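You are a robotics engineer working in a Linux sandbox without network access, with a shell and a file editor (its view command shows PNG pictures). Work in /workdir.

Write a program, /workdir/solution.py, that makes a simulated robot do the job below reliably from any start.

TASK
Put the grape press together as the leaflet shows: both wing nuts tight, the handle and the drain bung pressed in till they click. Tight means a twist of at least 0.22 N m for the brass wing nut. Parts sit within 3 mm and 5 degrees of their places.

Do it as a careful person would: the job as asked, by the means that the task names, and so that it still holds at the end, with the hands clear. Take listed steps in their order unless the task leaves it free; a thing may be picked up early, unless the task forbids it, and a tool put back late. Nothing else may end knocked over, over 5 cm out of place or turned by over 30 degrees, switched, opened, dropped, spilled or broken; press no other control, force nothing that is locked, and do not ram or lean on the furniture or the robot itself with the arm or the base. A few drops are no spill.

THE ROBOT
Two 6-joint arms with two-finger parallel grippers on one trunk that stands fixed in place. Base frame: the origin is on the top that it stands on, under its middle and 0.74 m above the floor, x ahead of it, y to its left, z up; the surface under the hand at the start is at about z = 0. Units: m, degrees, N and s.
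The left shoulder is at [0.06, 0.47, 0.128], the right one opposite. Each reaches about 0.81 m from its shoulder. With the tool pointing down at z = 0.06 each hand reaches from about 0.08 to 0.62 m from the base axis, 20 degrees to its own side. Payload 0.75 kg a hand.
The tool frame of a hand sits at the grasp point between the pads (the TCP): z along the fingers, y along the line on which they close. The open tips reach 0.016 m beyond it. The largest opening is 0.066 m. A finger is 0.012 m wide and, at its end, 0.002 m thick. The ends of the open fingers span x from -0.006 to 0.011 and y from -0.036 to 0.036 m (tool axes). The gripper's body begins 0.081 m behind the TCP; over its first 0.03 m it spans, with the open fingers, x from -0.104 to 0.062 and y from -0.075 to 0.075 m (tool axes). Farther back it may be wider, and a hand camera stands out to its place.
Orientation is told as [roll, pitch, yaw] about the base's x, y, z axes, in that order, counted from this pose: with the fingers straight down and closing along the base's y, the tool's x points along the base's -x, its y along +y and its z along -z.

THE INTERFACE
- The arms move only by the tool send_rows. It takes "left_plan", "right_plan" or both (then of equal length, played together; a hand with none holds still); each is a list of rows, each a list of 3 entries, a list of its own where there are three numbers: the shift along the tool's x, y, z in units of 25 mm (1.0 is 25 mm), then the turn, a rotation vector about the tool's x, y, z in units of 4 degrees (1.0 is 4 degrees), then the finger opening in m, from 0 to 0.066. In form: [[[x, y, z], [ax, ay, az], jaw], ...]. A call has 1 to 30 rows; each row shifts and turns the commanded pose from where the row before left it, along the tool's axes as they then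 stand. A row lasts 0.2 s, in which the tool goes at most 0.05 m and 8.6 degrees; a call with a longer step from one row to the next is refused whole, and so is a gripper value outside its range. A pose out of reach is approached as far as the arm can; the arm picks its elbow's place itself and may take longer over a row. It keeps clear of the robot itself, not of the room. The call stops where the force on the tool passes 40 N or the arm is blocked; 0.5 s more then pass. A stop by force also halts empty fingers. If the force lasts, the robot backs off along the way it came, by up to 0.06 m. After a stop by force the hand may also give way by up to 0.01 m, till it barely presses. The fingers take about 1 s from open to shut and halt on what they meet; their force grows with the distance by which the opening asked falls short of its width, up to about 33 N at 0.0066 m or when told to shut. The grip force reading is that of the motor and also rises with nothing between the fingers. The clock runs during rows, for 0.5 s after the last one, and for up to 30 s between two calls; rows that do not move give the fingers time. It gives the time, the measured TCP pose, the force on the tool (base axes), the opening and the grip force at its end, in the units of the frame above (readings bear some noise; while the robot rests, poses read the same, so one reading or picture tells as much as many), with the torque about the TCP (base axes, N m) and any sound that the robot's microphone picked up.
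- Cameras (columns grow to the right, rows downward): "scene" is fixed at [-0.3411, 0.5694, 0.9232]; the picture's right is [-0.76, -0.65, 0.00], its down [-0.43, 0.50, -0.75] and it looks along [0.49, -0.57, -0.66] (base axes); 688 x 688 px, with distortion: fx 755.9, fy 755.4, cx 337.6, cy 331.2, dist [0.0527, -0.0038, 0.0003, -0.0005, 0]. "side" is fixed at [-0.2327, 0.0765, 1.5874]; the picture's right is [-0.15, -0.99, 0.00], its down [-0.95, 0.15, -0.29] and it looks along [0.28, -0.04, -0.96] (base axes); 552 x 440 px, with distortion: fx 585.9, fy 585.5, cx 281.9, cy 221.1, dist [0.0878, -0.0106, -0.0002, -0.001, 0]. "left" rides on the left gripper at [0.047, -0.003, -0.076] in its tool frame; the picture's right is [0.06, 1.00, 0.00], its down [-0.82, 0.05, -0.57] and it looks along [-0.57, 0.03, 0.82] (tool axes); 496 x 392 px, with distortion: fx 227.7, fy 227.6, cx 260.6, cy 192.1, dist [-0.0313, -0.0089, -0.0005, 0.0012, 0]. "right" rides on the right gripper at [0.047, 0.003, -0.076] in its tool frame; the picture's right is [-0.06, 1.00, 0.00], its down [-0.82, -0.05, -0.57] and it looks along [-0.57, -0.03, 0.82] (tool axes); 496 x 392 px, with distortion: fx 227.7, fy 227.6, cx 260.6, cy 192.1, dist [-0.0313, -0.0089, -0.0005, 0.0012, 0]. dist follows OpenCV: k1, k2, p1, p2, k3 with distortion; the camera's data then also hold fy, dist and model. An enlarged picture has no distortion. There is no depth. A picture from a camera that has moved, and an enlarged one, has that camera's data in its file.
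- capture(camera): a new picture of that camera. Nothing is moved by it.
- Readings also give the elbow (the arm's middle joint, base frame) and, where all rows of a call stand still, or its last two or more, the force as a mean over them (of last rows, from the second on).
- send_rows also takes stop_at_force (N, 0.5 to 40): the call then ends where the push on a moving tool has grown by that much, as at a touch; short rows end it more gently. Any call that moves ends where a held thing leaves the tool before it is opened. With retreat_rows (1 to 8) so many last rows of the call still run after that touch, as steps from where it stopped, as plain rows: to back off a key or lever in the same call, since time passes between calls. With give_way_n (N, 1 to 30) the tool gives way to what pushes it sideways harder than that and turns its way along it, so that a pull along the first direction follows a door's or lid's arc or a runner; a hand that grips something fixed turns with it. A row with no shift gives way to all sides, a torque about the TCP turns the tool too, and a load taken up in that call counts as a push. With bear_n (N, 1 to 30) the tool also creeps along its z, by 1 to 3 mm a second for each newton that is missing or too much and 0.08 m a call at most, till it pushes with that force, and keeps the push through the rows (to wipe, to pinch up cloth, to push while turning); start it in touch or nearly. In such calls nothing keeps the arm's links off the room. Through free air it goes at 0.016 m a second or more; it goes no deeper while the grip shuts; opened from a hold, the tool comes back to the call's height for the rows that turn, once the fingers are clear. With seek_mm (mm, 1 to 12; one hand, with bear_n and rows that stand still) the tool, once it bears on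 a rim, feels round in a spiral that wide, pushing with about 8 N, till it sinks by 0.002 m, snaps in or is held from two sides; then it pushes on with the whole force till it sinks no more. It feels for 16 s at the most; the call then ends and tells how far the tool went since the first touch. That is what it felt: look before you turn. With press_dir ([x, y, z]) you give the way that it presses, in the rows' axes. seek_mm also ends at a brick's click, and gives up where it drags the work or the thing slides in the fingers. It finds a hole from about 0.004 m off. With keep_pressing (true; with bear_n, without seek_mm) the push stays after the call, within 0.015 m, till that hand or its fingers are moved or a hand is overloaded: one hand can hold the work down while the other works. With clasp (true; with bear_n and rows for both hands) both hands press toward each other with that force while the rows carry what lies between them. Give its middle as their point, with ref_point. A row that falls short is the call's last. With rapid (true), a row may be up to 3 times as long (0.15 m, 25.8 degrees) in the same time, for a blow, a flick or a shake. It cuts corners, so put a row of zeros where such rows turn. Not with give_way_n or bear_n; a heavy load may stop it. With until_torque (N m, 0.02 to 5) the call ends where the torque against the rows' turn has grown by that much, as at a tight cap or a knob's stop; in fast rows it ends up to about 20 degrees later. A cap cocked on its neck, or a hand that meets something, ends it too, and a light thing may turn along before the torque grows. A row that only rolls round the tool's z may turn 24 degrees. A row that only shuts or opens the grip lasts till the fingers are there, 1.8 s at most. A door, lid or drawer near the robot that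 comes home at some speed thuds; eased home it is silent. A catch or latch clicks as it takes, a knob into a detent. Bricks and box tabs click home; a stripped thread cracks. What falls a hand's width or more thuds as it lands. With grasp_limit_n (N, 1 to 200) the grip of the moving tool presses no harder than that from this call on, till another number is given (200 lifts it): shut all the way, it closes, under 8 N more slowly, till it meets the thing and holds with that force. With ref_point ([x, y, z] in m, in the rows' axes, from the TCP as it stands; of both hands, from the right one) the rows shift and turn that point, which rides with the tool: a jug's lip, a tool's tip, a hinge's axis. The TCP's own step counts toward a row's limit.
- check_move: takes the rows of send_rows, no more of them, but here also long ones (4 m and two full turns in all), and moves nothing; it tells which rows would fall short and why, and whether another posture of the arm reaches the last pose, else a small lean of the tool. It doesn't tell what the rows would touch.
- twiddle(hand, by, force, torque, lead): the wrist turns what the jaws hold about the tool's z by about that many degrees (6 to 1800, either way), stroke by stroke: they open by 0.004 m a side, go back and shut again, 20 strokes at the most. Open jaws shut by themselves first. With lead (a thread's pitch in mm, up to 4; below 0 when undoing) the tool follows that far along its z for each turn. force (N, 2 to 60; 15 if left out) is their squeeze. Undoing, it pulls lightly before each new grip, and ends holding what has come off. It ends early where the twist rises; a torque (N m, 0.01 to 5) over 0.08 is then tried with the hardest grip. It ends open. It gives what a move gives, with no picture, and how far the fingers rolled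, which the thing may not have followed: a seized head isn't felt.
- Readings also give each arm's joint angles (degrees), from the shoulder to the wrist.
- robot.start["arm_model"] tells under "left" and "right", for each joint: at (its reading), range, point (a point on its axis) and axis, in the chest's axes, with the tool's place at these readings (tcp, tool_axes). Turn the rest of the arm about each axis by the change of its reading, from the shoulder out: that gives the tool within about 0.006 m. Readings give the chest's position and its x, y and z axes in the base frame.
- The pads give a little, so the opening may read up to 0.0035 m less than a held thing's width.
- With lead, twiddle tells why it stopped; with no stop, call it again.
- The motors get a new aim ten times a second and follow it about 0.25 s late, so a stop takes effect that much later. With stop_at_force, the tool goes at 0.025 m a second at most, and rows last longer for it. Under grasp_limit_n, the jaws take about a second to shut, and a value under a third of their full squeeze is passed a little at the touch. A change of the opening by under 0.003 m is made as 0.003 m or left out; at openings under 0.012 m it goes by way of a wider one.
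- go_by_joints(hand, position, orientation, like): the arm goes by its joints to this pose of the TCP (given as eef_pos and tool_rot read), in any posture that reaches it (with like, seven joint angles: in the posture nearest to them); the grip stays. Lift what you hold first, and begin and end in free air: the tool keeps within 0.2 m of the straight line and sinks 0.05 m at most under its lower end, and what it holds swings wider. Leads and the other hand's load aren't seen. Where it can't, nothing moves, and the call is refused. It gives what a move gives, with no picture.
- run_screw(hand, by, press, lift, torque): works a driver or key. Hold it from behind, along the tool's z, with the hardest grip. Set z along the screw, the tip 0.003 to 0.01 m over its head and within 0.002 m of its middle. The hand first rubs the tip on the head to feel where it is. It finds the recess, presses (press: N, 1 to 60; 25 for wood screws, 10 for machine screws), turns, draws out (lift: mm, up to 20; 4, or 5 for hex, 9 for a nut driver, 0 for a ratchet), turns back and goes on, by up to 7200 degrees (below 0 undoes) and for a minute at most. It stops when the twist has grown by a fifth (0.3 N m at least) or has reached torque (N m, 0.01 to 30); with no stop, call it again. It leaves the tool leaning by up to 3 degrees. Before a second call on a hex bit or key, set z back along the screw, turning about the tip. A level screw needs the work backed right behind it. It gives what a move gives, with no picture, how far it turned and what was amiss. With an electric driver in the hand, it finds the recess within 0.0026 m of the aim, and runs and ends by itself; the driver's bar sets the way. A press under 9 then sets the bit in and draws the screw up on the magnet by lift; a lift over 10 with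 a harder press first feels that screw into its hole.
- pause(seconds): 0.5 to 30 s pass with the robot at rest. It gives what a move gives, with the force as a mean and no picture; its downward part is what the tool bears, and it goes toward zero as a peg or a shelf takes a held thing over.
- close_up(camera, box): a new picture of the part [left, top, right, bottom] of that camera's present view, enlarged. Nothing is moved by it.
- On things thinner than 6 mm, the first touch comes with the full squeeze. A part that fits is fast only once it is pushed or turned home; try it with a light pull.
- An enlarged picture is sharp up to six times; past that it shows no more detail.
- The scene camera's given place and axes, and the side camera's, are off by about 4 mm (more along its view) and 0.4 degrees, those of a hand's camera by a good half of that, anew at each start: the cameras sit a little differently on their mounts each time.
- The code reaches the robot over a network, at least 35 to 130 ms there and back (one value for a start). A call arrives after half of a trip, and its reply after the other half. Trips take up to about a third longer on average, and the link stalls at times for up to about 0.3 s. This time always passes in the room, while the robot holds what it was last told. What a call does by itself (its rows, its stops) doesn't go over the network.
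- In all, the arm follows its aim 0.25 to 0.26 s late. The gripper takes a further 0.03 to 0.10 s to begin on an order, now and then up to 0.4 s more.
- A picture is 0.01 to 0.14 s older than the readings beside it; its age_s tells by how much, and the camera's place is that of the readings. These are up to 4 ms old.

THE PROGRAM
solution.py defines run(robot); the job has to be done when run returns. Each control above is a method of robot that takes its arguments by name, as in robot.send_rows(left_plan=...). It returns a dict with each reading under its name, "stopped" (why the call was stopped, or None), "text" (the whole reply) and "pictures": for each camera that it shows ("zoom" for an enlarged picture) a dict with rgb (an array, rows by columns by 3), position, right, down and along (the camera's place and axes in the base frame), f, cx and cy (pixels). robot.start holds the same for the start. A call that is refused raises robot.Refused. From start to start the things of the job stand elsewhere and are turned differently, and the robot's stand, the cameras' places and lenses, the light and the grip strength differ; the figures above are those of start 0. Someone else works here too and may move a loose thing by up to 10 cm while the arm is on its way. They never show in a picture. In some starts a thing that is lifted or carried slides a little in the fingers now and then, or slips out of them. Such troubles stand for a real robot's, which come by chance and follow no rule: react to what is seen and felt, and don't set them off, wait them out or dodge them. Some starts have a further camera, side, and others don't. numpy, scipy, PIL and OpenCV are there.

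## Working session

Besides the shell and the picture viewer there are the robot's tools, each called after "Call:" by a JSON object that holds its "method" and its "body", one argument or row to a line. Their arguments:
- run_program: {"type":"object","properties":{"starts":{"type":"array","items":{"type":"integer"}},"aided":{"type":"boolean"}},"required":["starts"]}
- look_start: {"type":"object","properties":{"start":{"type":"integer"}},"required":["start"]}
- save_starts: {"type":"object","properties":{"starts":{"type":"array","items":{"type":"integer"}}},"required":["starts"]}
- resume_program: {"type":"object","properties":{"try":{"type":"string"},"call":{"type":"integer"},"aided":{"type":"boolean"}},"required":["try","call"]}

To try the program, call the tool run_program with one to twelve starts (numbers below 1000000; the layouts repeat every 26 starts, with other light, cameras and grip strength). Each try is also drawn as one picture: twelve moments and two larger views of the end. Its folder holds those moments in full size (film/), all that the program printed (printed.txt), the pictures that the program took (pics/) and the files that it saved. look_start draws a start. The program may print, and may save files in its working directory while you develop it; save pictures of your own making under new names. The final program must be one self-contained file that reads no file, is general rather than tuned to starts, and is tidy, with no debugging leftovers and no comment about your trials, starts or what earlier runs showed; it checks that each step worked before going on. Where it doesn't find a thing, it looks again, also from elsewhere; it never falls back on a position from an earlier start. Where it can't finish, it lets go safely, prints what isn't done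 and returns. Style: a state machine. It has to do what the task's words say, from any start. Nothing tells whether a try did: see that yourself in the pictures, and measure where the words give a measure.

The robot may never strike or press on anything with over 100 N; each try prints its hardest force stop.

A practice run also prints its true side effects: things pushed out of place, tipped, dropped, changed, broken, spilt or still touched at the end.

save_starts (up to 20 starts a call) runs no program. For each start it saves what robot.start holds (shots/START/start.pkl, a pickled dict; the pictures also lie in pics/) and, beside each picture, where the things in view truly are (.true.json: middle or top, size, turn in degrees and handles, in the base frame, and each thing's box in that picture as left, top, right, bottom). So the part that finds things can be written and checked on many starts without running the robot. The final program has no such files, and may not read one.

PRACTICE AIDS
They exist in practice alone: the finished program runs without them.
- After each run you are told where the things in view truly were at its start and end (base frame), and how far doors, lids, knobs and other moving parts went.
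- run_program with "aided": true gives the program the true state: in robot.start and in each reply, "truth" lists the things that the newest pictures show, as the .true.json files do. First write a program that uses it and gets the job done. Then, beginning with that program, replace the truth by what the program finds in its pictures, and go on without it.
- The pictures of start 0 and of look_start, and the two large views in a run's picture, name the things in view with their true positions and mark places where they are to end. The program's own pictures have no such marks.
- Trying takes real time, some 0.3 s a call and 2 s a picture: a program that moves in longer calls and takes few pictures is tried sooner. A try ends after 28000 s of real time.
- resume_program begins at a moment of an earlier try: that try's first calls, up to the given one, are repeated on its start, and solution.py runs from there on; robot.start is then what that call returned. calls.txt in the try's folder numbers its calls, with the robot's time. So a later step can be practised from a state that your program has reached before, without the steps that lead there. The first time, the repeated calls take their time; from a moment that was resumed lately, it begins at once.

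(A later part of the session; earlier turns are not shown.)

```bash
cd /workdir && cat src/k_job.py
```

```text
# ---------------------------------------------------------------- the state machine

SEATS = SLOTS + [HOOP_SEAT, TOP_SEAT, FOLLOWER_SEAT, BEAM_SEAT] + NUT_SEATS + [HANDLE_SEAT, BUNG_SEAT]
SEARCH_STEPS = [(0, 0), (0, 0)] + [(r * math.cos(2.4 * k), r * math.sin(2.4 * k)) for k, r in enumerate(np.linspace(1.2, 3, 10))]
TIGHT = 0.22        # N m
PATIENCE = 12       # setbacks at one seat


class Job(Hands):
    """Each state is a method that returns the next state."""

    def __init__(self, robot):
        super().__init__(robot)
        self.state, self.seat, self.plan, self.finished = "look", None, None, []
        self.setbacks = self.mishaps = self.pressings = 0

    def step(self):
        try:
            self.state = getattr(self, self.state)()
        except (Setback, Stopped, self.robot.Refused) as trouble:
            print(f"Setback in {self.state}: {trouble}"[:70])
            LOG('SETBACK', self.state, self.seat and self.seat.name, str(trouble)[:60], [f.name for f in traceback.extract_tb(trouble.__traceback__)][2:5])  #D
            self.setbacks += 1
            self.state = "recover" if self.setbacks < PATIENCE + 6 else "done" if self.state == "stop" else "stop"

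    def open_seats(self):
        return [seat for seat in SEATS if seat not in self.finished]

    @property
    def part(self):
        """The part that is at the present seat."""
        return next((thing for thing in self.things if thing.seat is self.seat), None)

    def seated_pose(self, part):
        """The pose that a part has when it is home, turned as near as may be to the one it has."""
        T = self.base.T @ part.seat.T
        if part.kind is NUT or not part.kind.turns:
            return T @ flat_pose(0, 0, yaw_of(inverse(T) @ part.T))
        return min(part.kind.alike(T), key=lambda T: norm(offset(T, part.T)[3:]))

    def look(self):
        self.rise()
        self.go_high(self.arms[1], self.home(self.arms[1]))
        self.survey(SURVEY_SPOTS)
        for arm in self.arms:
            arm.white = np.median([picture.white for picture in self.pictures if picture.arm is arm], 0)
        self.find_base()
        for arm in self.arms:
            self.calibrate(arm)
            self.go_high(arm, self.home(arm))
        self.find_things()
        LOG('found', [(t.kind.name, t.centre.round(3).tolist()) for t in self.things if t.kind is not STAVE])  #D
        SAVE(self, 'found')  #D
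        return "choose"

    def choose(self):
        seats = self.open_seats()
        if not seats or self.setbacks > PATIENCE:
            return "stop"
        if self.lost:
            return "search"
        self.seat, self.plan = seats[0], None
        if self.part:
            return "reach_nut" if self.seat.kind is NUT else "press"
        if not self.loose(self.seat.kind):
            raise Setback(f"no {self.seat.kind.name} was found")
        for seat in seats:
            for thing in self.loose(seat.kind) if seat.kind is not self.seat.kind else ():
                if self.crowds(thing) if seat is BEAM_SEAT else self.will_be_shut_in(thing):
                    self.plan, _ = self.relay(thing, self.leaves(seat, self.solids(thing)), self.spots(thing, 0.025), 8)
                    if self.plan:
                        return "take"
        self.plan, leaves = self.share_out([seat for seat in seats if seat.kind is self.seat.kind])
        thing, cost = self.plan.thing, self.plan.cost
        least = cheapest(leaves).cost + cheapest(self.takes(thing)).cost
        for tight in (False, True):
            if cost > max(6, least + (9 if tight else 2)):
                first, both = self.relay(thing, leaves, self.tight_spots(thing) if tight else self.spots(thing, 0.02))
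                if first and both + 2 < cost:
                    self.plan, cost = first, both
        if self.plan.cost >= NEVER:
            raise Setback(f"no way to fit the {self.seat.name}")
        return "take"

    def take(self):
        plan = self.plan
        arm, thing, grip = plan.arm, plan.thing, plan.grip
        LOG('==', self.seat.name if plan.rest is None else 'relay ' + plan.thing.kind.name, plan.arm.hand, 'grip', plan.thing.kind.grips.index(plan.grip), plan.cost, plan.take.T[:3, 3], plan.leave.T[:3, 3])  #D
        thing.failures.update({(arm, grip): 1.0, arm: 0.5})
        balls = carried_balls(thing.kind, inverse(grip.T), grip.width)
        if any_path(arm, plan.take.lifted, plan.leave.lifted, balls, self.solids(thing)) is None:
            self.attempts[self.seat, arm, grip] += 2 * (plan.rest is None)
            raise Setback(f"no free path for the {thing.kind.name}")
        self.mishaps = 0
        self.grasp(arm, thing, grip, plan.take)
        self.attempts[self.seat, arm, grip] += plan.rest is None
        return "insert" if plan.rest is None else "put_down"

    def has_slid(self):
        """Looks at the held part, and tells whether it sits too far off for the plan to hold good."""
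        self.see_hold(self.arm)
        slip = offset(self.plan.grip.T, inverse(self.hold))
        return norm(slip[:3]) > 8 * MM or norm(slip[3:]) > 10 * DEG

    def put_down(self):
        arm, stop = self.plan.arm, self.plan.leave
        for arrived in (False, True):
            with contextlib.suppress(Setback):
                if self.has_slid():
                    return "set_aside"
            if not arrived:
                self.go(arm, self.posture_for(arm, raised(stop.T, LIFT), stop.lifted))
        self.bring(arm, raised(stop.T, 5 * MM), 0.3)
        left = self.bring(arm, raised(stop.T, -4 * MM), 0.12, learn=False)
        LOG('down', left * 1e3)  #D
        self.let_go(arm, self.plan.grip.opening)
        self.plan.thing.T = self.plan.rest
        self.plan.thing.failures.clear()
        return "choose"

    def insert(self):
        arm, stop, seat = self.plan.arm, self.plan.leave, self.seat
        in_base = inverse(self.base.T) @ stop.T
        path = self.route(arm, stop.lifted)
        path = path[:self.open_view(arm, path) + 1]
        arm.clicked, self.pressings = False, 0
        for aside in SEARCH_STEPS:
            self.travel(arm, path)
            if self.has_slid():
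                return "replan"
            self.go(arm, self.posture_for(arm, raised(stop.T, seat.lift), stop.lifted))
            goal = self.see_press(arm, stop.T[:3, 3] if seat.kind in (NUT, BUNG) else None) @ in_base
            goal = pose(goal[:3, 3], stop.T[:3, :3])
            if (self.plug if seat is BUNG_SEAT else self.lower)(arm, seat, goal, np.r_[aside, 0] * MM):
                return "start_thread" if seat.kind is NUT else "release"
            self.bring(arm, raised(goal, seat.lift), 0.3, learn=False)
            path = self.route(arm, path[-1])
        self.mishaps += 3
        raise Setback(f"the {seat.name} does not go in")

    def replan(self):
        """Suits the way into the seat to how the part now sits in the fingers."""
        plan = self.plan
        plan.grip = plan.grip.at(inverse(self.hold))
        stop = self.leave(plan.arm, plan.grip, self.seat, self.solids(self.held))
        LOG('replan', stop.cost)  #D
        if stop.cost > 6 or self.seat.kind is NUT:
            return "set_aside"
        plan.leave = stop
        return "insert"

    def lower(self, arm, seat, goal, aside):
        """Lowers the held part past each height at which it may catch; tells whether it got all the way down."""
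        points = place(self.hold, seat.kind.balls[:, :3])
        err = lambda: f6(offset(goal, arm.tool @ self.hold))  #D
        arm.settle(raised(shifted(goal, aside), seat.gates[0] + 3 * MM) @ inverse(self.hold), points, 0.6 * MM,
                   *((5, 0.15) if seat.kind is NUT else ()))
        LOG('over', err())  #D
        for gate in seat.gates:
            if gate is not seat.gates[0]:
                self.bring(arm, raised(goal, gate + 3 * MM), 0.25, learn=False)
                LOG('above %.0f' % (gate * 1e3), err())  #D
            if not self.pass_gate(arm, seat, shifted(raised(goal, gate), aside)):
                return False
        if seat.slide:
            return True
        left = self.bring(arm, raised(goal, -3 * MM), 0.2, learn=False) - 3 * MM
        LOG('down', err())  #D
        return left < 4 * MM or seat.clicks

    def pass_gate(self, arm, seat, gate):
        """Works the held part down past the pose `gate`, swaying it where it catches."""
        err = lambda: f6(offset(gate, arm.tool @ self.hold))  #D
        bursts, force, sway = {STAVE: (0, 0, 0), NUT: (1, 2, 2.5 * MM)}.get(seat.kind, (3, 3, 4.5 * MM))
        self.bring(arm, raised(gate, -(5 if seat.kind is STAVE else 4) * MM), 0.12, learn=False)
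        LOG('gate', err())  #D
        for burst in range(bursts + 1):
            if bursts:
                self.see_hold(arm)
            height = self.height_over(arm, gate)
            if -3 * MM < height < -1.2 * MM:
                height = self.bring(arm, raised(gate, -7 * MM), 0.12, learn=False) - 6 * MM
                LOG('more', err())  #D
            if height < -3 * MM or burst == bursts:
                beside = norm(offset(gate, arm.tool @ self.hold)[:2])
                return height < -3 * MM and (seat.kind is not NUT or beside < 4 * MM)
            arm.push = -UP * force, self.hold[:3, 3]
            with contextlib.suppress(Stopped):
                arm.sway_to(raised(gate, -1 * MM) @ inverse(self.hold), self.hold[:3, 3], sway, sway / 0.17 * bool(seat.kind.turns))
            arm.push = None
            LOG('sway', err())  #D

    def plug(self, arm, seat, goal, aside):
        """Feels for the spout's top beside the drain, then tries the drain; tells whether the bung sank into it."""
        rim, points = raised(goal, seat.gates[0]), place(self.hold, BUNG.balls[:, :3])

        def touch(T):
            self.bring(arm, raised(T, 5 * MM), 0.25)
            arm.settle(raised(T, 4 * MM) @ inverse(self.hold), points, 0.5 * MM, 4, 0.25)
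            LOG('over', f6(offset(T, arm.tool @ self.hold)))  #D
            self.bring(arm, raised(T, -7 * MM), 0.1, learn=False)
            LOG('touch', f6(offset(T, arm.tool @ self.hold)))  #D
            return (arm.tool @ self.hold - T)[2, 3]
        beside = shifted(rim, self.base.T[:3, :3] @ (-9 * MM, 7 * MM * arm.side, 0))
        top = touch(beside)
        self.bring(arm, raised(beside, 5 * MM), 0.25, learn=False)
        ray = rim[:3, 3] - arm.camera(arm.reading)[:3, 3]
        sank = touch(shifted(rim, aside + ray / ray[2] * top)) < -1.5 * MM
        SNAP(self, 'plug')  #D
        if sank:
            self.lean_on(arm, 6)
        return sank

    def lean_on(self, arm, force):
        """Lets the hand bear down from where it is, till its next move."""
        arm.push = -UP * force, PINCH * MM
        arm.follow([arm.q, arm.q], learn=False)
        arm.push = None

    def release(self):
        part = self.held
        self.let_go(self.arm, self.plan.grip.release)
        part.seat = self.seat
        if not self.seat.clicks:
            part.T = self.seated_pose(part)
        return "check"

    def refit_in_seat(self, arm, part):
        """Fits a part that may have come to rest anywhere on the way down to its seat."""
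        home, top = self.seated_pose(part), self.seat.slide + self.seat.gates[-1]
        self.refit(arm, part, 1.5, 1.5, 2, [raised(home, z) for z in np.arange(0, min(top, 0.07) + MM, 0.012)])

    def check(self):
        """Looks whether the part is home, and has it pressed down if it stands too high."""
        arm, part = self.arm, self.part
        self.refit_in_seat(arm, part)
        home, points = self.seated_pose(part), part.kind.balls[:, :3]
        high = (place(part.T, points) - place(home, points))[:, 2].max()
        LOG('seated', f6(offset(home, part.T)), 'high', high * 1e3, arm.clicked)  #D
        if self.pressings < 4 and (high > 2.8 * MM or self.seat.clicks and not arm.clicked):
            return "press"
        if high > 2.8 * MM and not arm.clicked:
            part.seat = None
            raise Setback(f"the {self.seat.name} stands too high")
        part.T = home
        return self.finish()

    def finish(self):
        self.finished.append(self.seat)
        self.setbacks = 0
        return "choose"

    def way_to_press(self, part):
        """The arm, the grip and the stop with which to press a part home where it stands highest."""
        home, solids, ways = self.seated_pose(part), self.solids(part), []
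        for arm, grip in itertools.product(self.arms, part.kind.presses):
            point = place(grip.T, grip.pinch)
            rises = [(T, (place(part.T @ inverse(home) @ T, point) - place(T, point))[2]) for T in part.kind.alike(home)]
            most = max(rise for _, rise in rises)
            poses = [T for T, rise in rises if rise > most - 1.5 * MM]
            surcharge = grip.cost + self.attempts[self.seat, arm, grip]
            ways.append((arm, grip, best_stop(arm, grip, poses, max(0.0, most) + LIFT, solids, grip.opening, surcharge, 0.01)))
        return min(ways, key=lambda way: way[2].cost)

    def press(self):
        """Presses the part down with the shut fingertips, or with a grip on it."""
        part = self.part
        arm, grip, stop = self.way_to_press(part)
        if stop.cost >= NEVER:
            part.seat = None if self.setbacks > 1 else part.seat
            raise Setback(f"no way to press the {part.kind.name}")
        LOG('press', arm.hand, part.kind.presses.index(grip), stop.cost, stop.at / DEG)  #D
        self.attempts[self.seat, arm, grip] += 0.3
        arm.clicked, before = self.arm.clicked, part.T
        self.move(arm, stop.lifted, grip.opening)
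        self.open_to_look(arm)
        self.refit_in_seat(arm, part)
        if abs(part.T[2, 3] - before[2, 3]) > 8 * MM:
            return "check"
        arm.set_jaw(grip.opening)
        home = stop.T @ grip.T
        tool = shifted(home, place(part.T @ inverse(self.seated_pose(part)) @ home, grip.pinch) - place(home, grip.pinch))
        self.line(arm, raised(tool, 5 * MM))
        arm.settle(raised(tool, 0 if grip.width else 4 * MM), grip.pinch[None])
        arm.set_jaw(0)
        self.pressings += 1
        with contextlib.suppress(Stopped):
            if self.seat.clicks:
                self.press_to_click(arm, tool, grip.pinch)
            else:
                self.push_down(arm, tool, (tool - home)[2, 3] + 4 * MM)
        arm.push = None
        if grip.width:
            arm.follow([arm.q, arm.q], learn=False, relax=False)
            arm.set_jaw(grip.opening)
        self.line(arm, raised(tool, LIFT), learn=False)
        self.open_to_look(arm)
        return "check"

    def push_down(self, arm, tool, depth):
        """Lowers the tool step by step for as long as the part under it gives way."""
        for down in np.linspace(0, depth, 2 + int(depth / 0.01))[1:]:
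            self.line(arm, raised(tool, -down), 0.15, learn=False)
            LOG('push', down * 1e3, f6(offset(raised(tool, -down), arm.tool)), 'w', arm.width * 1e3)  #D
            if (arm.tool - tool)[2, 3] + down > 9 * MM:
                break

    def press_to_click(self, arm, tool, tip):
        self.line(arm, raised(tool, -1 * MM), 0.12, learn=False)
        q = arm.solve(tool, arm.q)
        for force in (range(6, 34, 3), (9, 18, 27, 36), (10, 25, 44))[min(self.pressings - 1, 2)]:
            arm.push = -UP * force, tip
            arm.track(np.array([q, q]), learn=False, relax=False, sinking=True)
            LOG(force, (place(arm.tool, tip) - place(tool, tip)) * 1e3, arm.force)  #D
            if arm.clicked:
                break

    # wing nuts

    def start_thread(self):
        """Gives the nut on its stud a first half turn, unless the hand leans too much for that, and lets it go."""
        arm, nut = self.arm, self.held
        upright = arm.tool[2, 2] < -math.cos(7 * DEG)
        self.lean_on(arm, 2)
        axis, before = place(arm.tool, self.hold[:3, 3]), arm.q[5]
        if upright:
            arm.roll(STROKE, 10 * DEG)
        self.let_go(arm, OPEN, 0 if upright else NUT_BACK_OFF)
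        nut.seat, nut.T = self.seat, flat_pose(*axis[:2], yaw_of(nut.T), axis[2])
        if not upright:
            return "reach_nut"
        arm.roll(before - arm.q[5], 20 * DEG)
        return "screw"

    def over_nut(self, arm, nut):
        """The posture in which a stroke begins: upright, or leaning a little where the arm is stretched."""
        T = flat_pose(*nut.T[:2, 3], yaw_of(nut.T), nut.T[2, 3])
        pinch, outward = place(T, Z * 13 * MM), unit((T[:3, 3] - arm.shoulder) * (1, 1, 0))
        for lean in range(5):
            leaning = pose(pinch, turn(np.cross(outward, UP) * lean * DEG)) @ pose(-pinch)
            found = [q for alike in NUT.alike(T) for q in arm.postures(leaning @ alike @ NUT.grips[0].T) if q[4] > 0]
            if found and (found[0][2] > 50 * DEG or lean == 4):
                return min(found, key=lambda q: q[5])
        raise Setback("the wing nut is out of reach")

    def reach_nut(self):
        nut = self.part
        arm = min(self.arms, key=lambda arm: abs(norm(nut.T[:2, 3] - arm.shoulder[:2]) - 0.4))
        q = self.over_nut(arm, nut)
        self.move(arm, arm.solve(arm.forward(q) @ pose(-Z * NUT_BACK_OFF * 1.5), q), OPEN)
        return "screw"

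    def screw(self):
        arm, nut = self.arm, self.part
        friction, heights = [], []
        for _ in range(24):
            known = nut.T
            self.refit(arm, nut, 1.5, 1.0)
            if heights and norm((nut.T - known)[:2, 3]) > 4 * MM:
                nut.T = pose(known[:3, 3], nut.T[:3, :3])
                raise Setback("the hand has been pushed off the wing nut")
            heights.append(nut.T[2, 3] - self.seated_pose(nut)[2, 3])
            LOG('nut', f6(offset(self.seated_pose(nut), nut.T)))  #D
            if len(heights) > 9 and min(heights[-2:]) > max(heights[-10:-6]) - 1 * MM:
                break
            q = self.over_nut(arm, nut)
            arm.follow([arm.q, q], 0.6)
            arm.settle(arm.forward(q), tolerance=0.9 * MM, tries=2)
            arm.set_jaw(0)
            if arm.width < 0.034:
                raise Setback("the fingers missed the wings")
            if heights[-1] > self.seat.slide - 1.2 * MM:
                self.lean_on(arm, 2)
            before = arm.q[5]
            stopped = arm.roll(min(STROKE, JOINT_MAX[5] - arm.reading[5]), 10 * DEG, until_torque=0.15)
            LOG('rolled %.0f' % ((arm.q[5] - before) / DEG), 'twist', arm.twist, arm.force, 'w', arm.width * 1e3, 'q3', arm.q[2] / DEG)  #D
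            twist = self.tighten(arm) - np.median(friction or [0.1]) if stopped else 0.0
            friction += [] if stopped else [arm.twist]
            nut.T = spun(nut.T, nut.T[:3, 3], before - arm.q[5])
            arm.set_jaw(OPEN)
            if twist > TIGHT + 0.04:
                self.refit(arm, nut, 1.5, 1.0)
                LOG('tight', twist, f6(offset(self.seated_pose(nut), nut.T)))  #D
                if nut.T[2, 3] - self.seated_pose(nut)[2, 3] < 2.5 * MM:
                    nut.T = self.seated_pose(nut)
                    self.line(arm, arm.tool @ pose(-Z * NUT_BACK_OFF), 0.4)
                    return self.finish()
            arm.roll(before - arm.q[5], 20 * DEG)
        raise Setback(f"the {self.seat.name} does not get tight")

    def tighten(self, arm):
        """Turns on in small steps while the twist grows, and tells the most that it came to."""
        twists = [-1.0]
        for _ in range(9):
            arm.roll(2 * DEG, 1 * DEG)
            twists.append(arm.twist)
            if twists[-1] > 2 * TIGHT or TIGHT < twists[-1] < max(twists[:-1]) + 0.01:
                break
        LOG('twists', np.array(twists[1:]), arm.width * 1e3)  #D
        return max(twists)

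    # setbacks

    def recover(self):
        """Gets the hand clear, and goes on with what it holds or sets that aside."""
        arm = self.arm
        arm.push = None
        if not self.things:
            return "look"
        if self.held:
            arm.set_jaw(0)
            SNAP(self, 'held')  #D
            if arm.width < 2 * MM or arm.dropped:
                self.lose(self.held, arm.tool[:3, 3])
        if not self.held:
            arm.set_jaw(max(arm.jaw, arm.width + 8 * MM))
            self.back_off(arm, -arm.tool[:3, 2])
            SNAP(self, 'recover')  #D
            return "choose"
        self.mishaps += 1
        T, seat = arm.tool @ self.hold, self.base.T @ self.seat.T
        depth = seat[2, 3] + self.seat.slide + self.seat.lift - T[2, 3]
        if norm((T - seat)[:2, 3]) < 15 * MM and depth > 0:
            self.bring(arm, raised(T, depth), 0.25, learn=False)
        else:
            self.back_off(arm, UP)
        return "set_aside" if self.mishaps > 2 else "insert" if self.plan.rest is None else "put_down"

    def set_aside(self):
        """Finds the held part a free place on the bench."""
        arm, thing, best = self.arm, self.held, None
        grip, solids = self.plan.grip.at(inverse(self.hold)), self.solids(thing)
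        handy = arm.shoulder[:2] + (0.28, -0.1 * arm.side) + np.random.uniform(-0.05, 0.05, 2)
        for index, (T, _) in enumerate(sorted(self.spots(thing, 0.025), key=lambda spot: norm(spot[0][:2, 3] - handy))[:300]):
            stop = best_stop(arm, grip, thing.kind.alike(T @ thing.kind.set_down), LIFT, solids, grip.opening)
            if best is None or stop.cost < best.leave.cost:
                best = Transfer(arm, thing, grip, stop, stop)
                best.rest = T
            if best.leave.cost < 1.5 + index / 20:
                break
        LOG('aside', best and best.leave.cost, best and best.rest[:3, 3])  #D
        if best is None or best.leave.cost >= NEVER:
            raise Setback(f"no place for the {thing.kind.name}")
        self.plan = best
        return "put_down"

    def search(self):
        """Looks for a lost thing around where it was last seen, then all over the bench."""
        thing, near = self.lost[0]
        for arm in self.arms:
            self.move(arm, self.home(arm), OPEN)
        rounds, guesses, self.pictures = [(SURVEY_SPOTS, BENCH)], [], []
        if near is not None:
            rounds.insert(0, ([near[:2] + 0.09 * d[:2] for d in around(4)], (near[:2] - 0.2, near[:2] + 0.2)))
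            guesses = [thing.T] + [self.base.T @ self.seat.T] * (thing.kind is self.seat.kind)
        for targets, area in rounds:
            self.survey(np.add(targets, np.random.uniform(-0.03, 0.03, np.shape(targets))))
            KEEP(self, thing, near)  #D
            survey = Survey([self.view(picture) for picture in self.pictures], area)
            for other in self.things:
                survey.explain(other.kind.mesh, other.T)
            found = survey.find(thing.kind)
            LOG('search', thing.kind.name, [(round(score, 2), place(T, thing.kind.centre), T[:3, 2]) for score, T in found if score], 'near', near)  #D
            for T in [T for score, T in found if score > 0.2] + guesses:
                if self.confirm(thing, T):
                    return "choose"
            guesses = []
        self.setbacks += 3
        raise Setback(f"the {thing.kind.name} is not to be found")

    def confirm(self, thing, T):
        """Looks closely whether a lost thing is at a pose, and notes it there if so."""
        guess = Thing(thing.kind, T)
        arm = self.arm = self.arms[int(guess.centre[1] < 0)]
        fit = self.sight(arm, guess, 6, 1.5, 3) if self.hover(arm, guess.centre) else Fit(T)
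        self.go_high(arm, self.home(arm))
        if fit.share < 0.4 or fit.count < 100:
            return False
        guess.T = fit.T
        if self.seat and thing.kind is self.seat.kind and norm((fit.T - self.base.T @ self.seat.T)[:2, 3]) < 6 * MM:
            guess.seat = self.seat
        self.things.append(guess)
        self.lost.pop(0)
        return True

    def stop(self):
        """Sets down what a hand may still hold, and takes both hands clear."""
        if self.held:
            arm = self.arm
            path = arm.straight(arm.q, raised(arm.tool, -place(arm.tool @ self.hold, self.held.kind.balls[:, :3])[:, 2].min()))
            with contextlib.suppress(Stopped):
                arm.follow(path or [arm.q, arm.q], 0.15, stop_at_force=20)
            self.let_go(arm, OPEN)
        for arm in self.arms[::-1] if self.arm is self.arms[1] else self.arms:
            self.arm = arm
            self.go(arm, self.home(arm), OPEN)
        return "done"


def run(robot):
    job = Job(robot)
    while job.state != "done":
        job.step()
    for seat in job.open_seats():
        print("Not done:", seat.name)
```

```bash
cd /workdir && cat src/i_plan.py src/j_hands.py
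```

```text
# ---------------------------------------------------------------- planning a transfer

BACK_OFF, NUT_BACK_OFF, LIFT, STROKE = 0.04, 0.014, 0.028, 180 * DEG
NEVER = 1e3


class Stop:
    """A place to take or leave a thing: its pose, and the postures backed off from it, at it, and with it lifted."""

    def __init__(self, cost=NEVER, T=None, back=None, at=None, lifted=None):
        self.cost, self.T, self.back, self.at, self.lifted = cost, T, back, at, lifted


def near(solids, point, reach=0.4):
    return [s for s in solids if np.all(s.low < point + reach) and np.all(s.high > point - reach)]


def reachable_stops(arm, grip, poses, lift, back_off, roll):
    for T in poses:
        tool = T @ grip.T
        for at in arm.postures(tool) if tool[2, 2] < 0.1 else ():
            back = arm.posture_near(tool @ pose(-Z * back_off), at)
            lifted = arm.posture_near(raised(tool, lift), at, 60 * DEG)
            if back is not None and lifted is not None and at[5] + roll < JOINT_MAX[5]:
                cost = max(arm.strain(back), arm.strain(at, grip.mass), arm.strain(lifted, grip.mass))
                if cost < 5:
                    yield Stop(cost, T, back, at, lifted)


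def best_stop(arm, grip, poses, lift, solids, opening, surcharge=0.0, back_off=BACK_OFF, roll=0.0):
    """The easiest stop for a thing at one of the poses among the solids, with some roll of the wrist to spare."""
    best, open_hand, shut_hand = Stop(), hand_balls(opening), hand_balls(grip.width)
    for stop in sorted(reachable_stops(arm, grip, poses, lift, back_off, roll), key=lambda stop: stop.cost):
        if stop.cost >= best.cost:
            break
        tool = stop.T @ grip.T
        sweep = [arm_balls(arm, q, open_hand) for q in np.linspace(stop.at, stop.back, 4)]
        sweep += [arm_balls(arm, arm.solve(raised(tool, s * lift), stop.at + s * (stop.lifted - stop.at)), shut_hand)
                  for s in np.linspace(0, 1, 2 + int(lift / 0.02))[1:]]
        room = min(gaps(sweep, near(solids, tool[:3, 3]), 0.01, floor=-0.005).min(), gaps(sweep[:1], []).min() * 3)
        guarded = gaps([balls_at(arm.forward(q - arm.offsets), OPEN_HAND) for q in (stop.at, stop.back)], GUARDED, floor=-1).min()
        stop.cost += (max(0.0, 0.009 - room) / 0.004) ** 2 + (max(0.0, 0.004 - guarded) / 0.003) ** 2
        if room > 1.5 * MM and stop.cost < best.cost:
            best = stop
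    best.cost += surcharge
    return best


class Transfer:
    """One arm's way to bring a thing from where it is to another stop."""

    def __init__(self, arm, thing, grip, take, leave):
        self.arm, self.thing, self.grip, self.take, self.leave = arm, thing, grip, take, leave
        self.cost, self.rest = grip.cost + take.cost + leave.cost, None
        if self.cost < NEVER:
            self.cost += 0.05 * travel_time(arm, take.lifted, leave.lifted) + 0.8 * (min(take.lifted[4], leave.lifted[4]) < 0)


def resting_poses(kind, xs, ys, yaw_step):
    yaws = np.arange(0, 360 if kind in (BUNG, HANDLE) else 180 if kind.turns else 1, yaw_step) * DEG
    return [flat_pose(x, y, yaw) @ kind.rests[0] for x, y, yaw in itertools.product(xs, ys, yaws)]


def cheapest(options):
    return min(options, key=lambda option: option.cost)


class Planner(Cell):
    """Chooses the arm, the grip and the postures for a transfer."""

    def __init__(self, robot):
        super().__init__(robot)
        self.attempts = Counter()

    def ways(self, kind):
        return [(arm, grip) for arm in self.arms for grip in kind.grips]

    def parts_to_come(self, kind):
        """The solids of the parts that will be in the press by the time that a kind of part is wanted."""
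        filled = [thing.seat for thing in self.things]
        seats = itertools.takewhile(lambda seat: seat.kind is not kind, SEATS)
        return [solid.moved(self.base.T @ seat.T) for seat in seats if seat not in filled for solid in seat.kind.solids]

    def takes(self, thing, T=None, solids=None, wanted=None):
        """For each arm and grip, the stop that takes a thing; `wanted` tells which of them are worth working out."""
        poses = thing.kind.alike(thing.T if T is None else T)
        solids = self.solids(thing) if solids is None else solids
        return [best_stop(arm, grip, poses, LIFT, solids, grip.opening, thing.failures[arm, grip] + thing.failures[arm])
                if worth else Stop() for (arm, grip), worth in zip(self.ways(thing.kind), wanted or itertools.repeat(True))]

    def among_best(self, kind, stops, count=8):
        """For each arm and grip, whether its stop is one of the easiest."""
        costs = [stop.cost + grip.cost for stop, (_, grip) in zip(stops, self.ways(kind))]
        return [cost < NEVER and cost <= min(min(costs) + 5, sorted(costs)[count - 1]) for cost in costs]

    def leave(self, arm, grip, seat, solids):
        """The stop that leaves a part at its seat."""
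        T, surcharge = raised(self.base.T @ seat.T, seat.slide), self.attempts[seat, arm, grip]
        if seat.kind is not NUT:
            return best_stop(arm, grip, seat.kind.alike(T), seat.lift, solids, grip.release, surcharge)
        poses = [T @ flat_pose(0, 0, yaw * DEG) for yaw in range(0, 360, 15)]
        roll = STROKE + 12 * DEG if grip.T[2, 2] < -math.cos(7 * DEG) else 0.0
        stop = best_stop(arm, grip, poses, seat.lift, solids, grip.release, 0.0, NUT_BACK_OFF, roll)
        stop.cost = 2.5 * stop.cost + surcharge
        return stop

    def leaves(self, seat, solids):
        return [self.leave(arm, grip, seat, solids) if grip.fits else Stop() for arm, grip in self.ways(seat.kind)]

    def transfer(self, thing, takes, leaves):
        return cheapest(Transfer(arm, thing, grip, take, leave)
                        for (arm, grip), take, leave in zip(self.ways(thing.kind), takes, leaves))

    def room_at(self, kind, poses, solids, rises):
        balls = kind.balls[::max(1, len(kind.balls) // 60)]
        return np.min([gaps([balls_at(raised(T, z), balls) for T in poses], solids, 0.05, -1) for z in rises], 0)

    def spots(self, thing, least):
        """Resting poses for a part on free places of the bench, with the room around each."""
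        kind = thing.kind
        found = resting_poses(kind, np.arange(0.1, 0.54, 0.03), np.arange(-0.54, 0.55, 0.03), 45)
        room = self.room_at(kind, found, self.solids(thing) + [tube(125, 0, 200).moved(self.base.T)], (-0.035, 0, 0.035))
        return [(T, gap) for T, gap in zip(found, room) if gap > least]

    def tight_spots(self, thing):
        """Resting poses between the two arms at which a part just fits in."""
        kind = thing.kind
        found = resting_poses(kind, np.arange(0.08, 0.42, 0.015), np.arange(-0.12, 0.13, 0.015), 22.5)
        room = self.room_at(kind, found, self.solids(thing) + self.parts_to_come(kind), (0, 0.035))
        return [(T, gap / 2) for T, gap in zip(found, room) if gap > 0.01]

    def relay(self, thing, leaves, spots, worst=NEVER):
        """A transfer to a place on the bench from which one of the stops `leaves` is within reach.

        The way on from there counts no more than `worst`.
        """
        kind, takes, best, least_cost = thing.kind, self.takes(thing), None, NEVER
        ends = [self.transfer(thing, stops, [Stop(0, lifted=stop.lifted) for stop in stops]) for stops in (takes, leaves)]
        solids, wanted = self.solids(thing) + self.parts_to_come(kind), [self.among_best(kind, stops) for stops in (takes, leaves)]
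        if ends[0].cost >= NEVER:
            return None, NEVER

        def guess(spot):
            reach = [norm(spot[0][:2, 3] - end.arm.shoulder[:2]) for end in ends if end.cost < NEVER]
            return max(0.48, *reach) + max(0.0, 0.27 - min(reach)) - 2 * spot[1] + 0.05 * norm(spot[0][:2, 3] - thing.T[:2, 3])
        for index, (T, room) in enumerate(sorted(spots, key=guess)[:250]):
            first = self.transfer(thing, takes, self.takes(thing, T @ kind.set_down, solids, wanted[0]))
            first.rest, cost = T, first.cost + (0.05 - room) / 0.02
            if cost < least_cost:
                cost += min(worst, self.transfer(thing, self.takes(thing, T, solids, wanted[1]), leaves).cost)
            if cost < least_cost:
                best, least_cost = first, cost
            if least_cost < ends[0].cost + min(worst, ends[1].cost) + 1.5 + index / 12:
                break
        return best, least_cost

    def crowds(self, beam):
        """Whether the loose beam reaches over or close to the press or another part."""
        others = [s for thing in self.things if thing is not beam and thing.kind.grips for s in thing.solids()]
        shadow = [balls_at(raised(beam.T, z), BEAM.balls) for z in (-0.04, 0)]
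        return gaps(shadow, others + self.base.solids(), floor=-1).min() < 0.02

    def will_be_shut_in(self, thing):
        """Whether a loose part lies so close to the press that it will be hard to take once the press has grown."""
        coming = self.parts_to_come(thing.kind)
        if thing.checked is thing.T or not coming or norm(thing.T[:2, 3] - self.base.T[:2, 3]) > 0.2 + thing.kind.radius:
            return False
        fixed = self.solids(*[other for other in self.things if other.kind.grips and not other.seat])
        now, later = (cheapest(self.takes(thing, solids=solids)).cost for solids in (fixed, fixed + coming))
        if later < max(2.5, now + 1):
            thing.checked = thing.T
        return thing.checked is not thing.T

    def share_out(self, seats):
        """The transfer for the first of some like seats that leaves easy parts for the others, and that seat's stops."""
        things, leaves = self.loose(seats[0].kind), []
        fitting = [grip.fits for _, grip in self.ways(seats[0].kind)]
        solids = self.solids(*things[:len(things) == 1])
        for seat in seats:
            leaves.append(self.leaves(seat, solids))
            solids = solids + [solid.moved(self.base.T @ seat.T) for solid in seat.kind.solids]
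        options = [[self.transfer(thing, takes, stops) for stops in leaves]
                   for thing, takes in ((thing, self.takes(thing, wanted=fitting)) for thing in things)]
        rows, columns = linear_sum_assignment([[min(option.cost, 12) for option in row] for row in options])
        LOG('share', [(options[r][k].arm.hand[0], STAVE.grips.index(options[r][k].grip) if seats[0].kind is STAVE else 0, round(min(options[r][k].cost, 99), 1)) for k, r in sorted(zip(columns, rows))])  #D
        return options[rows[np.argmin(columns)]][0], leaves[0]


def carried_balls(kind, hold, width):
    return np.vstack([hand_balls(width), balls_at(hold, kind.balls)])


# ---------------------------------------------------------------- taking, carrying and leaving things

class Setback(Exception):
    """A step did not go as planned."""


class Hands(Planner):
    """The moves that all steps share.  One arm works at a time while the other waits at home."""

    def __init__(self, robot):
        super().__init__(robot)
        self.held = self.hold = self.holder = None

    def balls(self, arm):
        return carried_balls(self.held.kind, self.hold, arm.width) if self.holder is arm else hand_balls(arm.jaw)

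    def route(self, arm, q):
        path = any_path(arm, arm.q, q, self.balls(arm), self.solids(self.held))
        if path is None:
            raise Setback("no free path")
        return path

    def travel(self, arm, path):
        room = path_gaps(arm, path, self.balls(arm), self.solids(self.held))
        arm.follow(path, np.clip(room / 0.025, 0.25, 1.0))

    def room_for_jaw(self, arm, jaw):
        sweep = np.vstack([hand_balls(width) for width in np.linspace(arm.jaw, jaw, 5)])
        return path_gaps(arm, [arm.q], sweep, self.solids(), 0.03)[0]

    def go(self, arm, q, jaw=None):
        """Goes to a posture; the empty fingers take a new opening first, where they have the room."""
        if jaw is not None and abs(jaw - arm.jaw) > 1 * MM:
            if self.room_for_jaw(arm, jaw) < 6 * MM:
                for path in ways_out(arm, arm.q, self.balls(arm), self.solids())[:1]:
                    self.travel(arm, path)
            if self.room_for_jaw(arm, jaw) < 0.02:
                arm.set_jaw(jaw)
            arm.jaw = jaw
        self.travel(arm, self.route(arm, q))

    def open_to_look(self, arm):
        """Opens shut fingers, which hide what is under them, as far as there is room."""
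        if arm.jaw < 0.02:
            arm.set_jaw(next((jaw for jaw in (0.04, 0.03) if self.room_for_jaw(arm, jaw) > 3 * MM), 0.02))

    def move(self, arm, q, jaw=None):
        for other in self.arms:
            if other is not arm and np.abs(other.q - self.home(other)).max() > 5 * DEG:
                self.arm = other
                self.go(other, self.home(other), OPEN)
        self.arm = arm
        self.go(arm, q, jaw)

    def line(self, arm, T, speed=0.3, **options):
        path = arm.straight(arm.q, T, 0.005)
        if path is None:
            raise Setback("out of reach")
        arm.follow(path, speed, **options)

    def back_off(self, arm, direction):
        """Draws the hand back in a straight line, as far as it has room and reach for."""
        for length in (0.04, 0.02, 0.008):
            path = arm.straight(arm.q, shifted(arm.tool, direction * length), 0.005)
            if path is not None:
                room = path_gaps(arm, path, self.balls(arm), self.solids(self.held))
                if room[-1] > min(room[0], 5 * MM) - 1 * MM:
                    return arm.follow(path, 0.3, learn=False)

    # looking closely

    def close_photo(self, arm, points, margin):
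        """An enlarged picture around some points."""
        local = place(inverse(arm.camera(arm.reading)), points)
        uv, size = arm.lens.pixels(local), arm.lens.size
        pad = margin * arm.lens.f[0] / max(0.05, local[:, 2].mean())
        low, high = np.clip(uv.min(0) - pad, 0, size), np.clip(uv.max(0) + pad, 0, size)
        half = size / 2 * max(0.2, ((high - low) / size).max())
        if half[0] > 0.42 * size[0]:
            return arm.photo()
        centre = np.clip((low + high) / 2, half, size - half)
        return arm.photo(np.r_[centre - half, centre + half])

    def sight(self, arm, thing, shift, lean, depth, others=()):
        """Fits a resting thing in a close picture; where it shows badly, more widely and from other poses too."""
        kind, fits = thing.kind, []
        picture = self.close_photo(arm, place(thing.T, kind.balls[:, :3]), 3 * shift * MM)
        view = self.view(picture, self.blockers(thing))
        cov = spread((shift, shift, depth), (lean, lean, max(1.5, 0.04 * shift / kind.radius)))

        def fit_at(T, scale):
            return find_pose(kind.mesh, T, about(cov * scale ** 2, T[:3, 3] - place(T, kind.centre)), [view])
        starts = [thing.T] if thing.T[2, 2] > 0.7 else [thing.T, spun(thing.T, thing.centre, math.pi)]
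        fit = max((fit_at(T, 1) for T in starts), key=lambda fit: fit.share)
        if kind is NUT or kind is BUNG and thing.seat is None:
            others = [spun(thing.T, thing.centre, angle * DEG) for angle in range(20, 180 if kind is NUT else 360, 20)]
        if fit.share < 0.52:
            fits = [fit_at(T, 2) for T in [thing.T, *others]]
        LOG('refit', kind.name, f6(offset(thing.T, fit.T)), fit.share, fit.count, *[round(f.share, 2) for f in fits])  #D
        fit = max([fit] + [other for other in fits if other.count > 40], key=lambda other: other.share + 0.07 * (other is fit))
        SHOW('refit ' + kind.name, view, (kind.mesh, fit.T))  #D
        return fit

    def refit(self, arm, thing, shift=4.0, lean=0.8, depth=1.2, others=()):
        """Measures anew where a resting thing is."""
        fit = self.sight(arm, thing, shift, lean, depth, others)
        if fit.share < 0.3 or fit.count < 40:
            thing.missed += 1
            if thing.seat is None or thing.missed > 2:
                self.lose(thing, thing.centre)
            raise Setback(f"the {thing.kind.name} is not where it was")
        thing.T, thing.missed = fit.T, 0

    def lose(self, thing, near):
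        """Notes that a thing has to be looked for, first of all near a point."""
        if thing is self.held:
            self.held = self.holder = self.arm.load = None
        self.things.remove(thing)
        thing.seat, thing.missed = None, 0
        self.lost.append((thing, near))

    def see_hold(self, arm):
        """Measures how the held thing sits in the fingers; it may have slid, or swung about the line between them."""
        kind, best = self.held.kind, None
        picture = self.close_photo(arm, place(arm.tool @ self.hold, kind.balls[:, :3]), 0.012)
        view, tool = self.view(picture, self.blockers(self.held)), arm.forward(picture.reading + arm.offsets)
        droop = np.r_[0, 0, 0, np.cross(place(self.hold, kind.centre) - PINCH * MM, tool[2, :3])] * 4 * DEG / 0.07
        for swing, scale in [(0, 1), (0, 3)] + [(sign * swing, 2) for swing in (15, 30, 45, 65, 85) for sign in (1, -1)]:
            hold = pose(PINCH * MM, rot_y(swing * DEG)) @ pose(-PINCH * MM) @ self.hold
            cov = spread((2 * scale, 0.7, 2 * scale), (1.5, 4 * scale, 1.5)) + np.outer(droop, droop)
            cov = turned(about(cov, hold[:3, 3] - PINCH * MM), tool[:3, :3])
            fit = find_pose(kind.mesh, tool @ hold, cov, [view], 2 + scale, 1500 * scale)
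            LOG('hold', kind.name, f6(offset(self.hold, inverse(tool) @ fit.T)), fit.share, fit.count, 'w', arm.width * 1e3)  #D
            if best is None or fit.share > best.share + 0.05 and fit.count > 40:
                best = fit
            if best.share > (0.38 if scale == 3 else 0.5):
                break
        SHOW('hold ' + kind.name, view, (kind.mesh, best.T))  #D
        if best.share < 0.35 or best.count < 40:
            raise Setback(f"the {kind.name} has slipped")
        self.hold = inverse(tool) @ best.T

    def open_view(self, arm, path):
        """The index of the last posture on a path at which nothing hides the held thing from the camera."""
        points = place(inverse(arm.mount) @ self.hold, self.held.kind.balls[:, :3])
        points = points[arm.lens.inside(arm.lens.pixels(points)) & (points[:, 2] > 0.02)]
        hiding = []
        for q in path:
            view = View(arm.lens, arm.forward(q) @ arm.mount, self.blockers(self.held))
            hiding.append(hidden(points * (1 + 0.03 / np.linalg.norm(points, axis=1, keepdims=True)), view.blockers).sum())
        return len(path) - 1 - int(np.argmin(hiding[::-1]))

    def see_press(self, arm, spot=None):
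        """The base's pose as this arm finds it, all over or closely around a spot; the beam shows it too, once it is on."""
        picture, calibration = arm.photo() if spot is None else self.close_photo(arm, spot[None], 0.03), self.calibration
        beams = [beam for beam in self.all(BEAM) if beam.seat]
        mesh = joined(BASE.mesh, *[BEAM.mesh.moved(BEAM_SEAT.T[:3, 3], BEAM_SEAT.T[:3, :3]) for _ in beams])
        blockers = self.blockers(self.base, self.held, *beams)
        if self.holder is arm:
            blockers.append((self.held.kind.mesh, arm.tool @ self.hold))
        view, prior = self.view(picture, blockers), calibration.base
        fit = find_pose(mesh, prior, calibration.doubt(arm, picture.reading) + spread(0.8, 0.15), [view], 2, 300)
        LOG('base', f6(offset(prior, fit.T)), fit.share, fit.count, 'sd', f6(np.sqrt(np.diag(fit.cov))))  #D
        SHOW('base', view, (mesh, fit.T))  #D
        return fit.T if fit.share > 0.4 and fit.count > 60 else prior

    # taking and leaving

    def grasp(self, arm, thing, grip, stop):
        self.move(arm, stop.back, grip.opening)
        self.refit(arm, thing)
        thing.T = min(thing.kind.alike(thing.T), key=lambda T: norm(offset(T, stop.T)[3:]))
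        if not thing.kind.turns:
            thing.T = thing.T @ flat_pose(0, 0, yaw_of(inverse(thing.T) @ stop.T))
        if norm(offset(thing.T, stop.T)[3:]) > 20 * DEG:
            raise Setback(f"the {thing.kind.name} lies another way")
        tool = thing.T @ grip.T
        arm.settle(tool @ pose(-Z * BACK_OFF), tolerance=1.5 * MM, tries=1)
        self.line(arm, tool)
        LOG('at', f6(offset(tool, arm.tool)), 'q', arm.q / DEG)  #D
        if arm.settle(tool, tolerance=0.8 * MM, height=0.7) > 3 * MM:
            raise Setback(f"the hand does not get to the {thing.kind.name}")
        before = arm.tool
        arm.set_jaw(0)
        LOG('shut', f6(offset(tool, arm.tool)), arm.width * 1e3, arm.reply[arm.hand + '_finger_force'])  #D
        if not grip.widths[0] < arm.width < grip.widths[1]:
            raise Setback(f"the fingers missed the {thing.kind.name}")
        hold = inverse(before) @ thing.T
        pinched = place(grip.T, PINCH * MM)
        hold[1, 3] -= place(hold, pinched)[1]
        self.held, self.hold, self.holder, arm.dropped = thing, hold, arm, False
        arm.load = thing.kind.mass, place(hold, thing.kind.centre)
        self.line(arm, raised(arm.tool, LIFT))

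    def posture_for(self, arm, T, q):
        """The posture near q that puts the held thing at the pose T."""
        found = arm.posture_near(T @ inverse(self.hold), q)
        if found is None:
            raise Setback("out of reach")
        return found

    def bring(self, arm, T, speed, **options):
        """Moves the held thing straight to the pose T, and tells how far above that it has stayed."""
        self.line(arm, T @ inverse(self.hold), speed, **options)
        return self.height_over(arm, T)

    def height_over(self, arm, T):
        """How far the held thing's highest point is above where the pose T puts it."""
        points = self.held.kind.balls[:, :3]
        return (place(arm.tool @ self.hold, points) - place(T, points))[:, 2].max()

    def let_go(self, arm, opening, back_off=BACK_OFF):
        self.held.T = arm.tool @ self.hold
        self.held = self.holder = arm.load = None
        arm.follow([arm.q, arm.q], learn=False, relax=False)
        arm.set_jaw(opening)
        if back_off:
            self.line(arm, arm.tool @ pose(-Z * back_off), 0.4)
```

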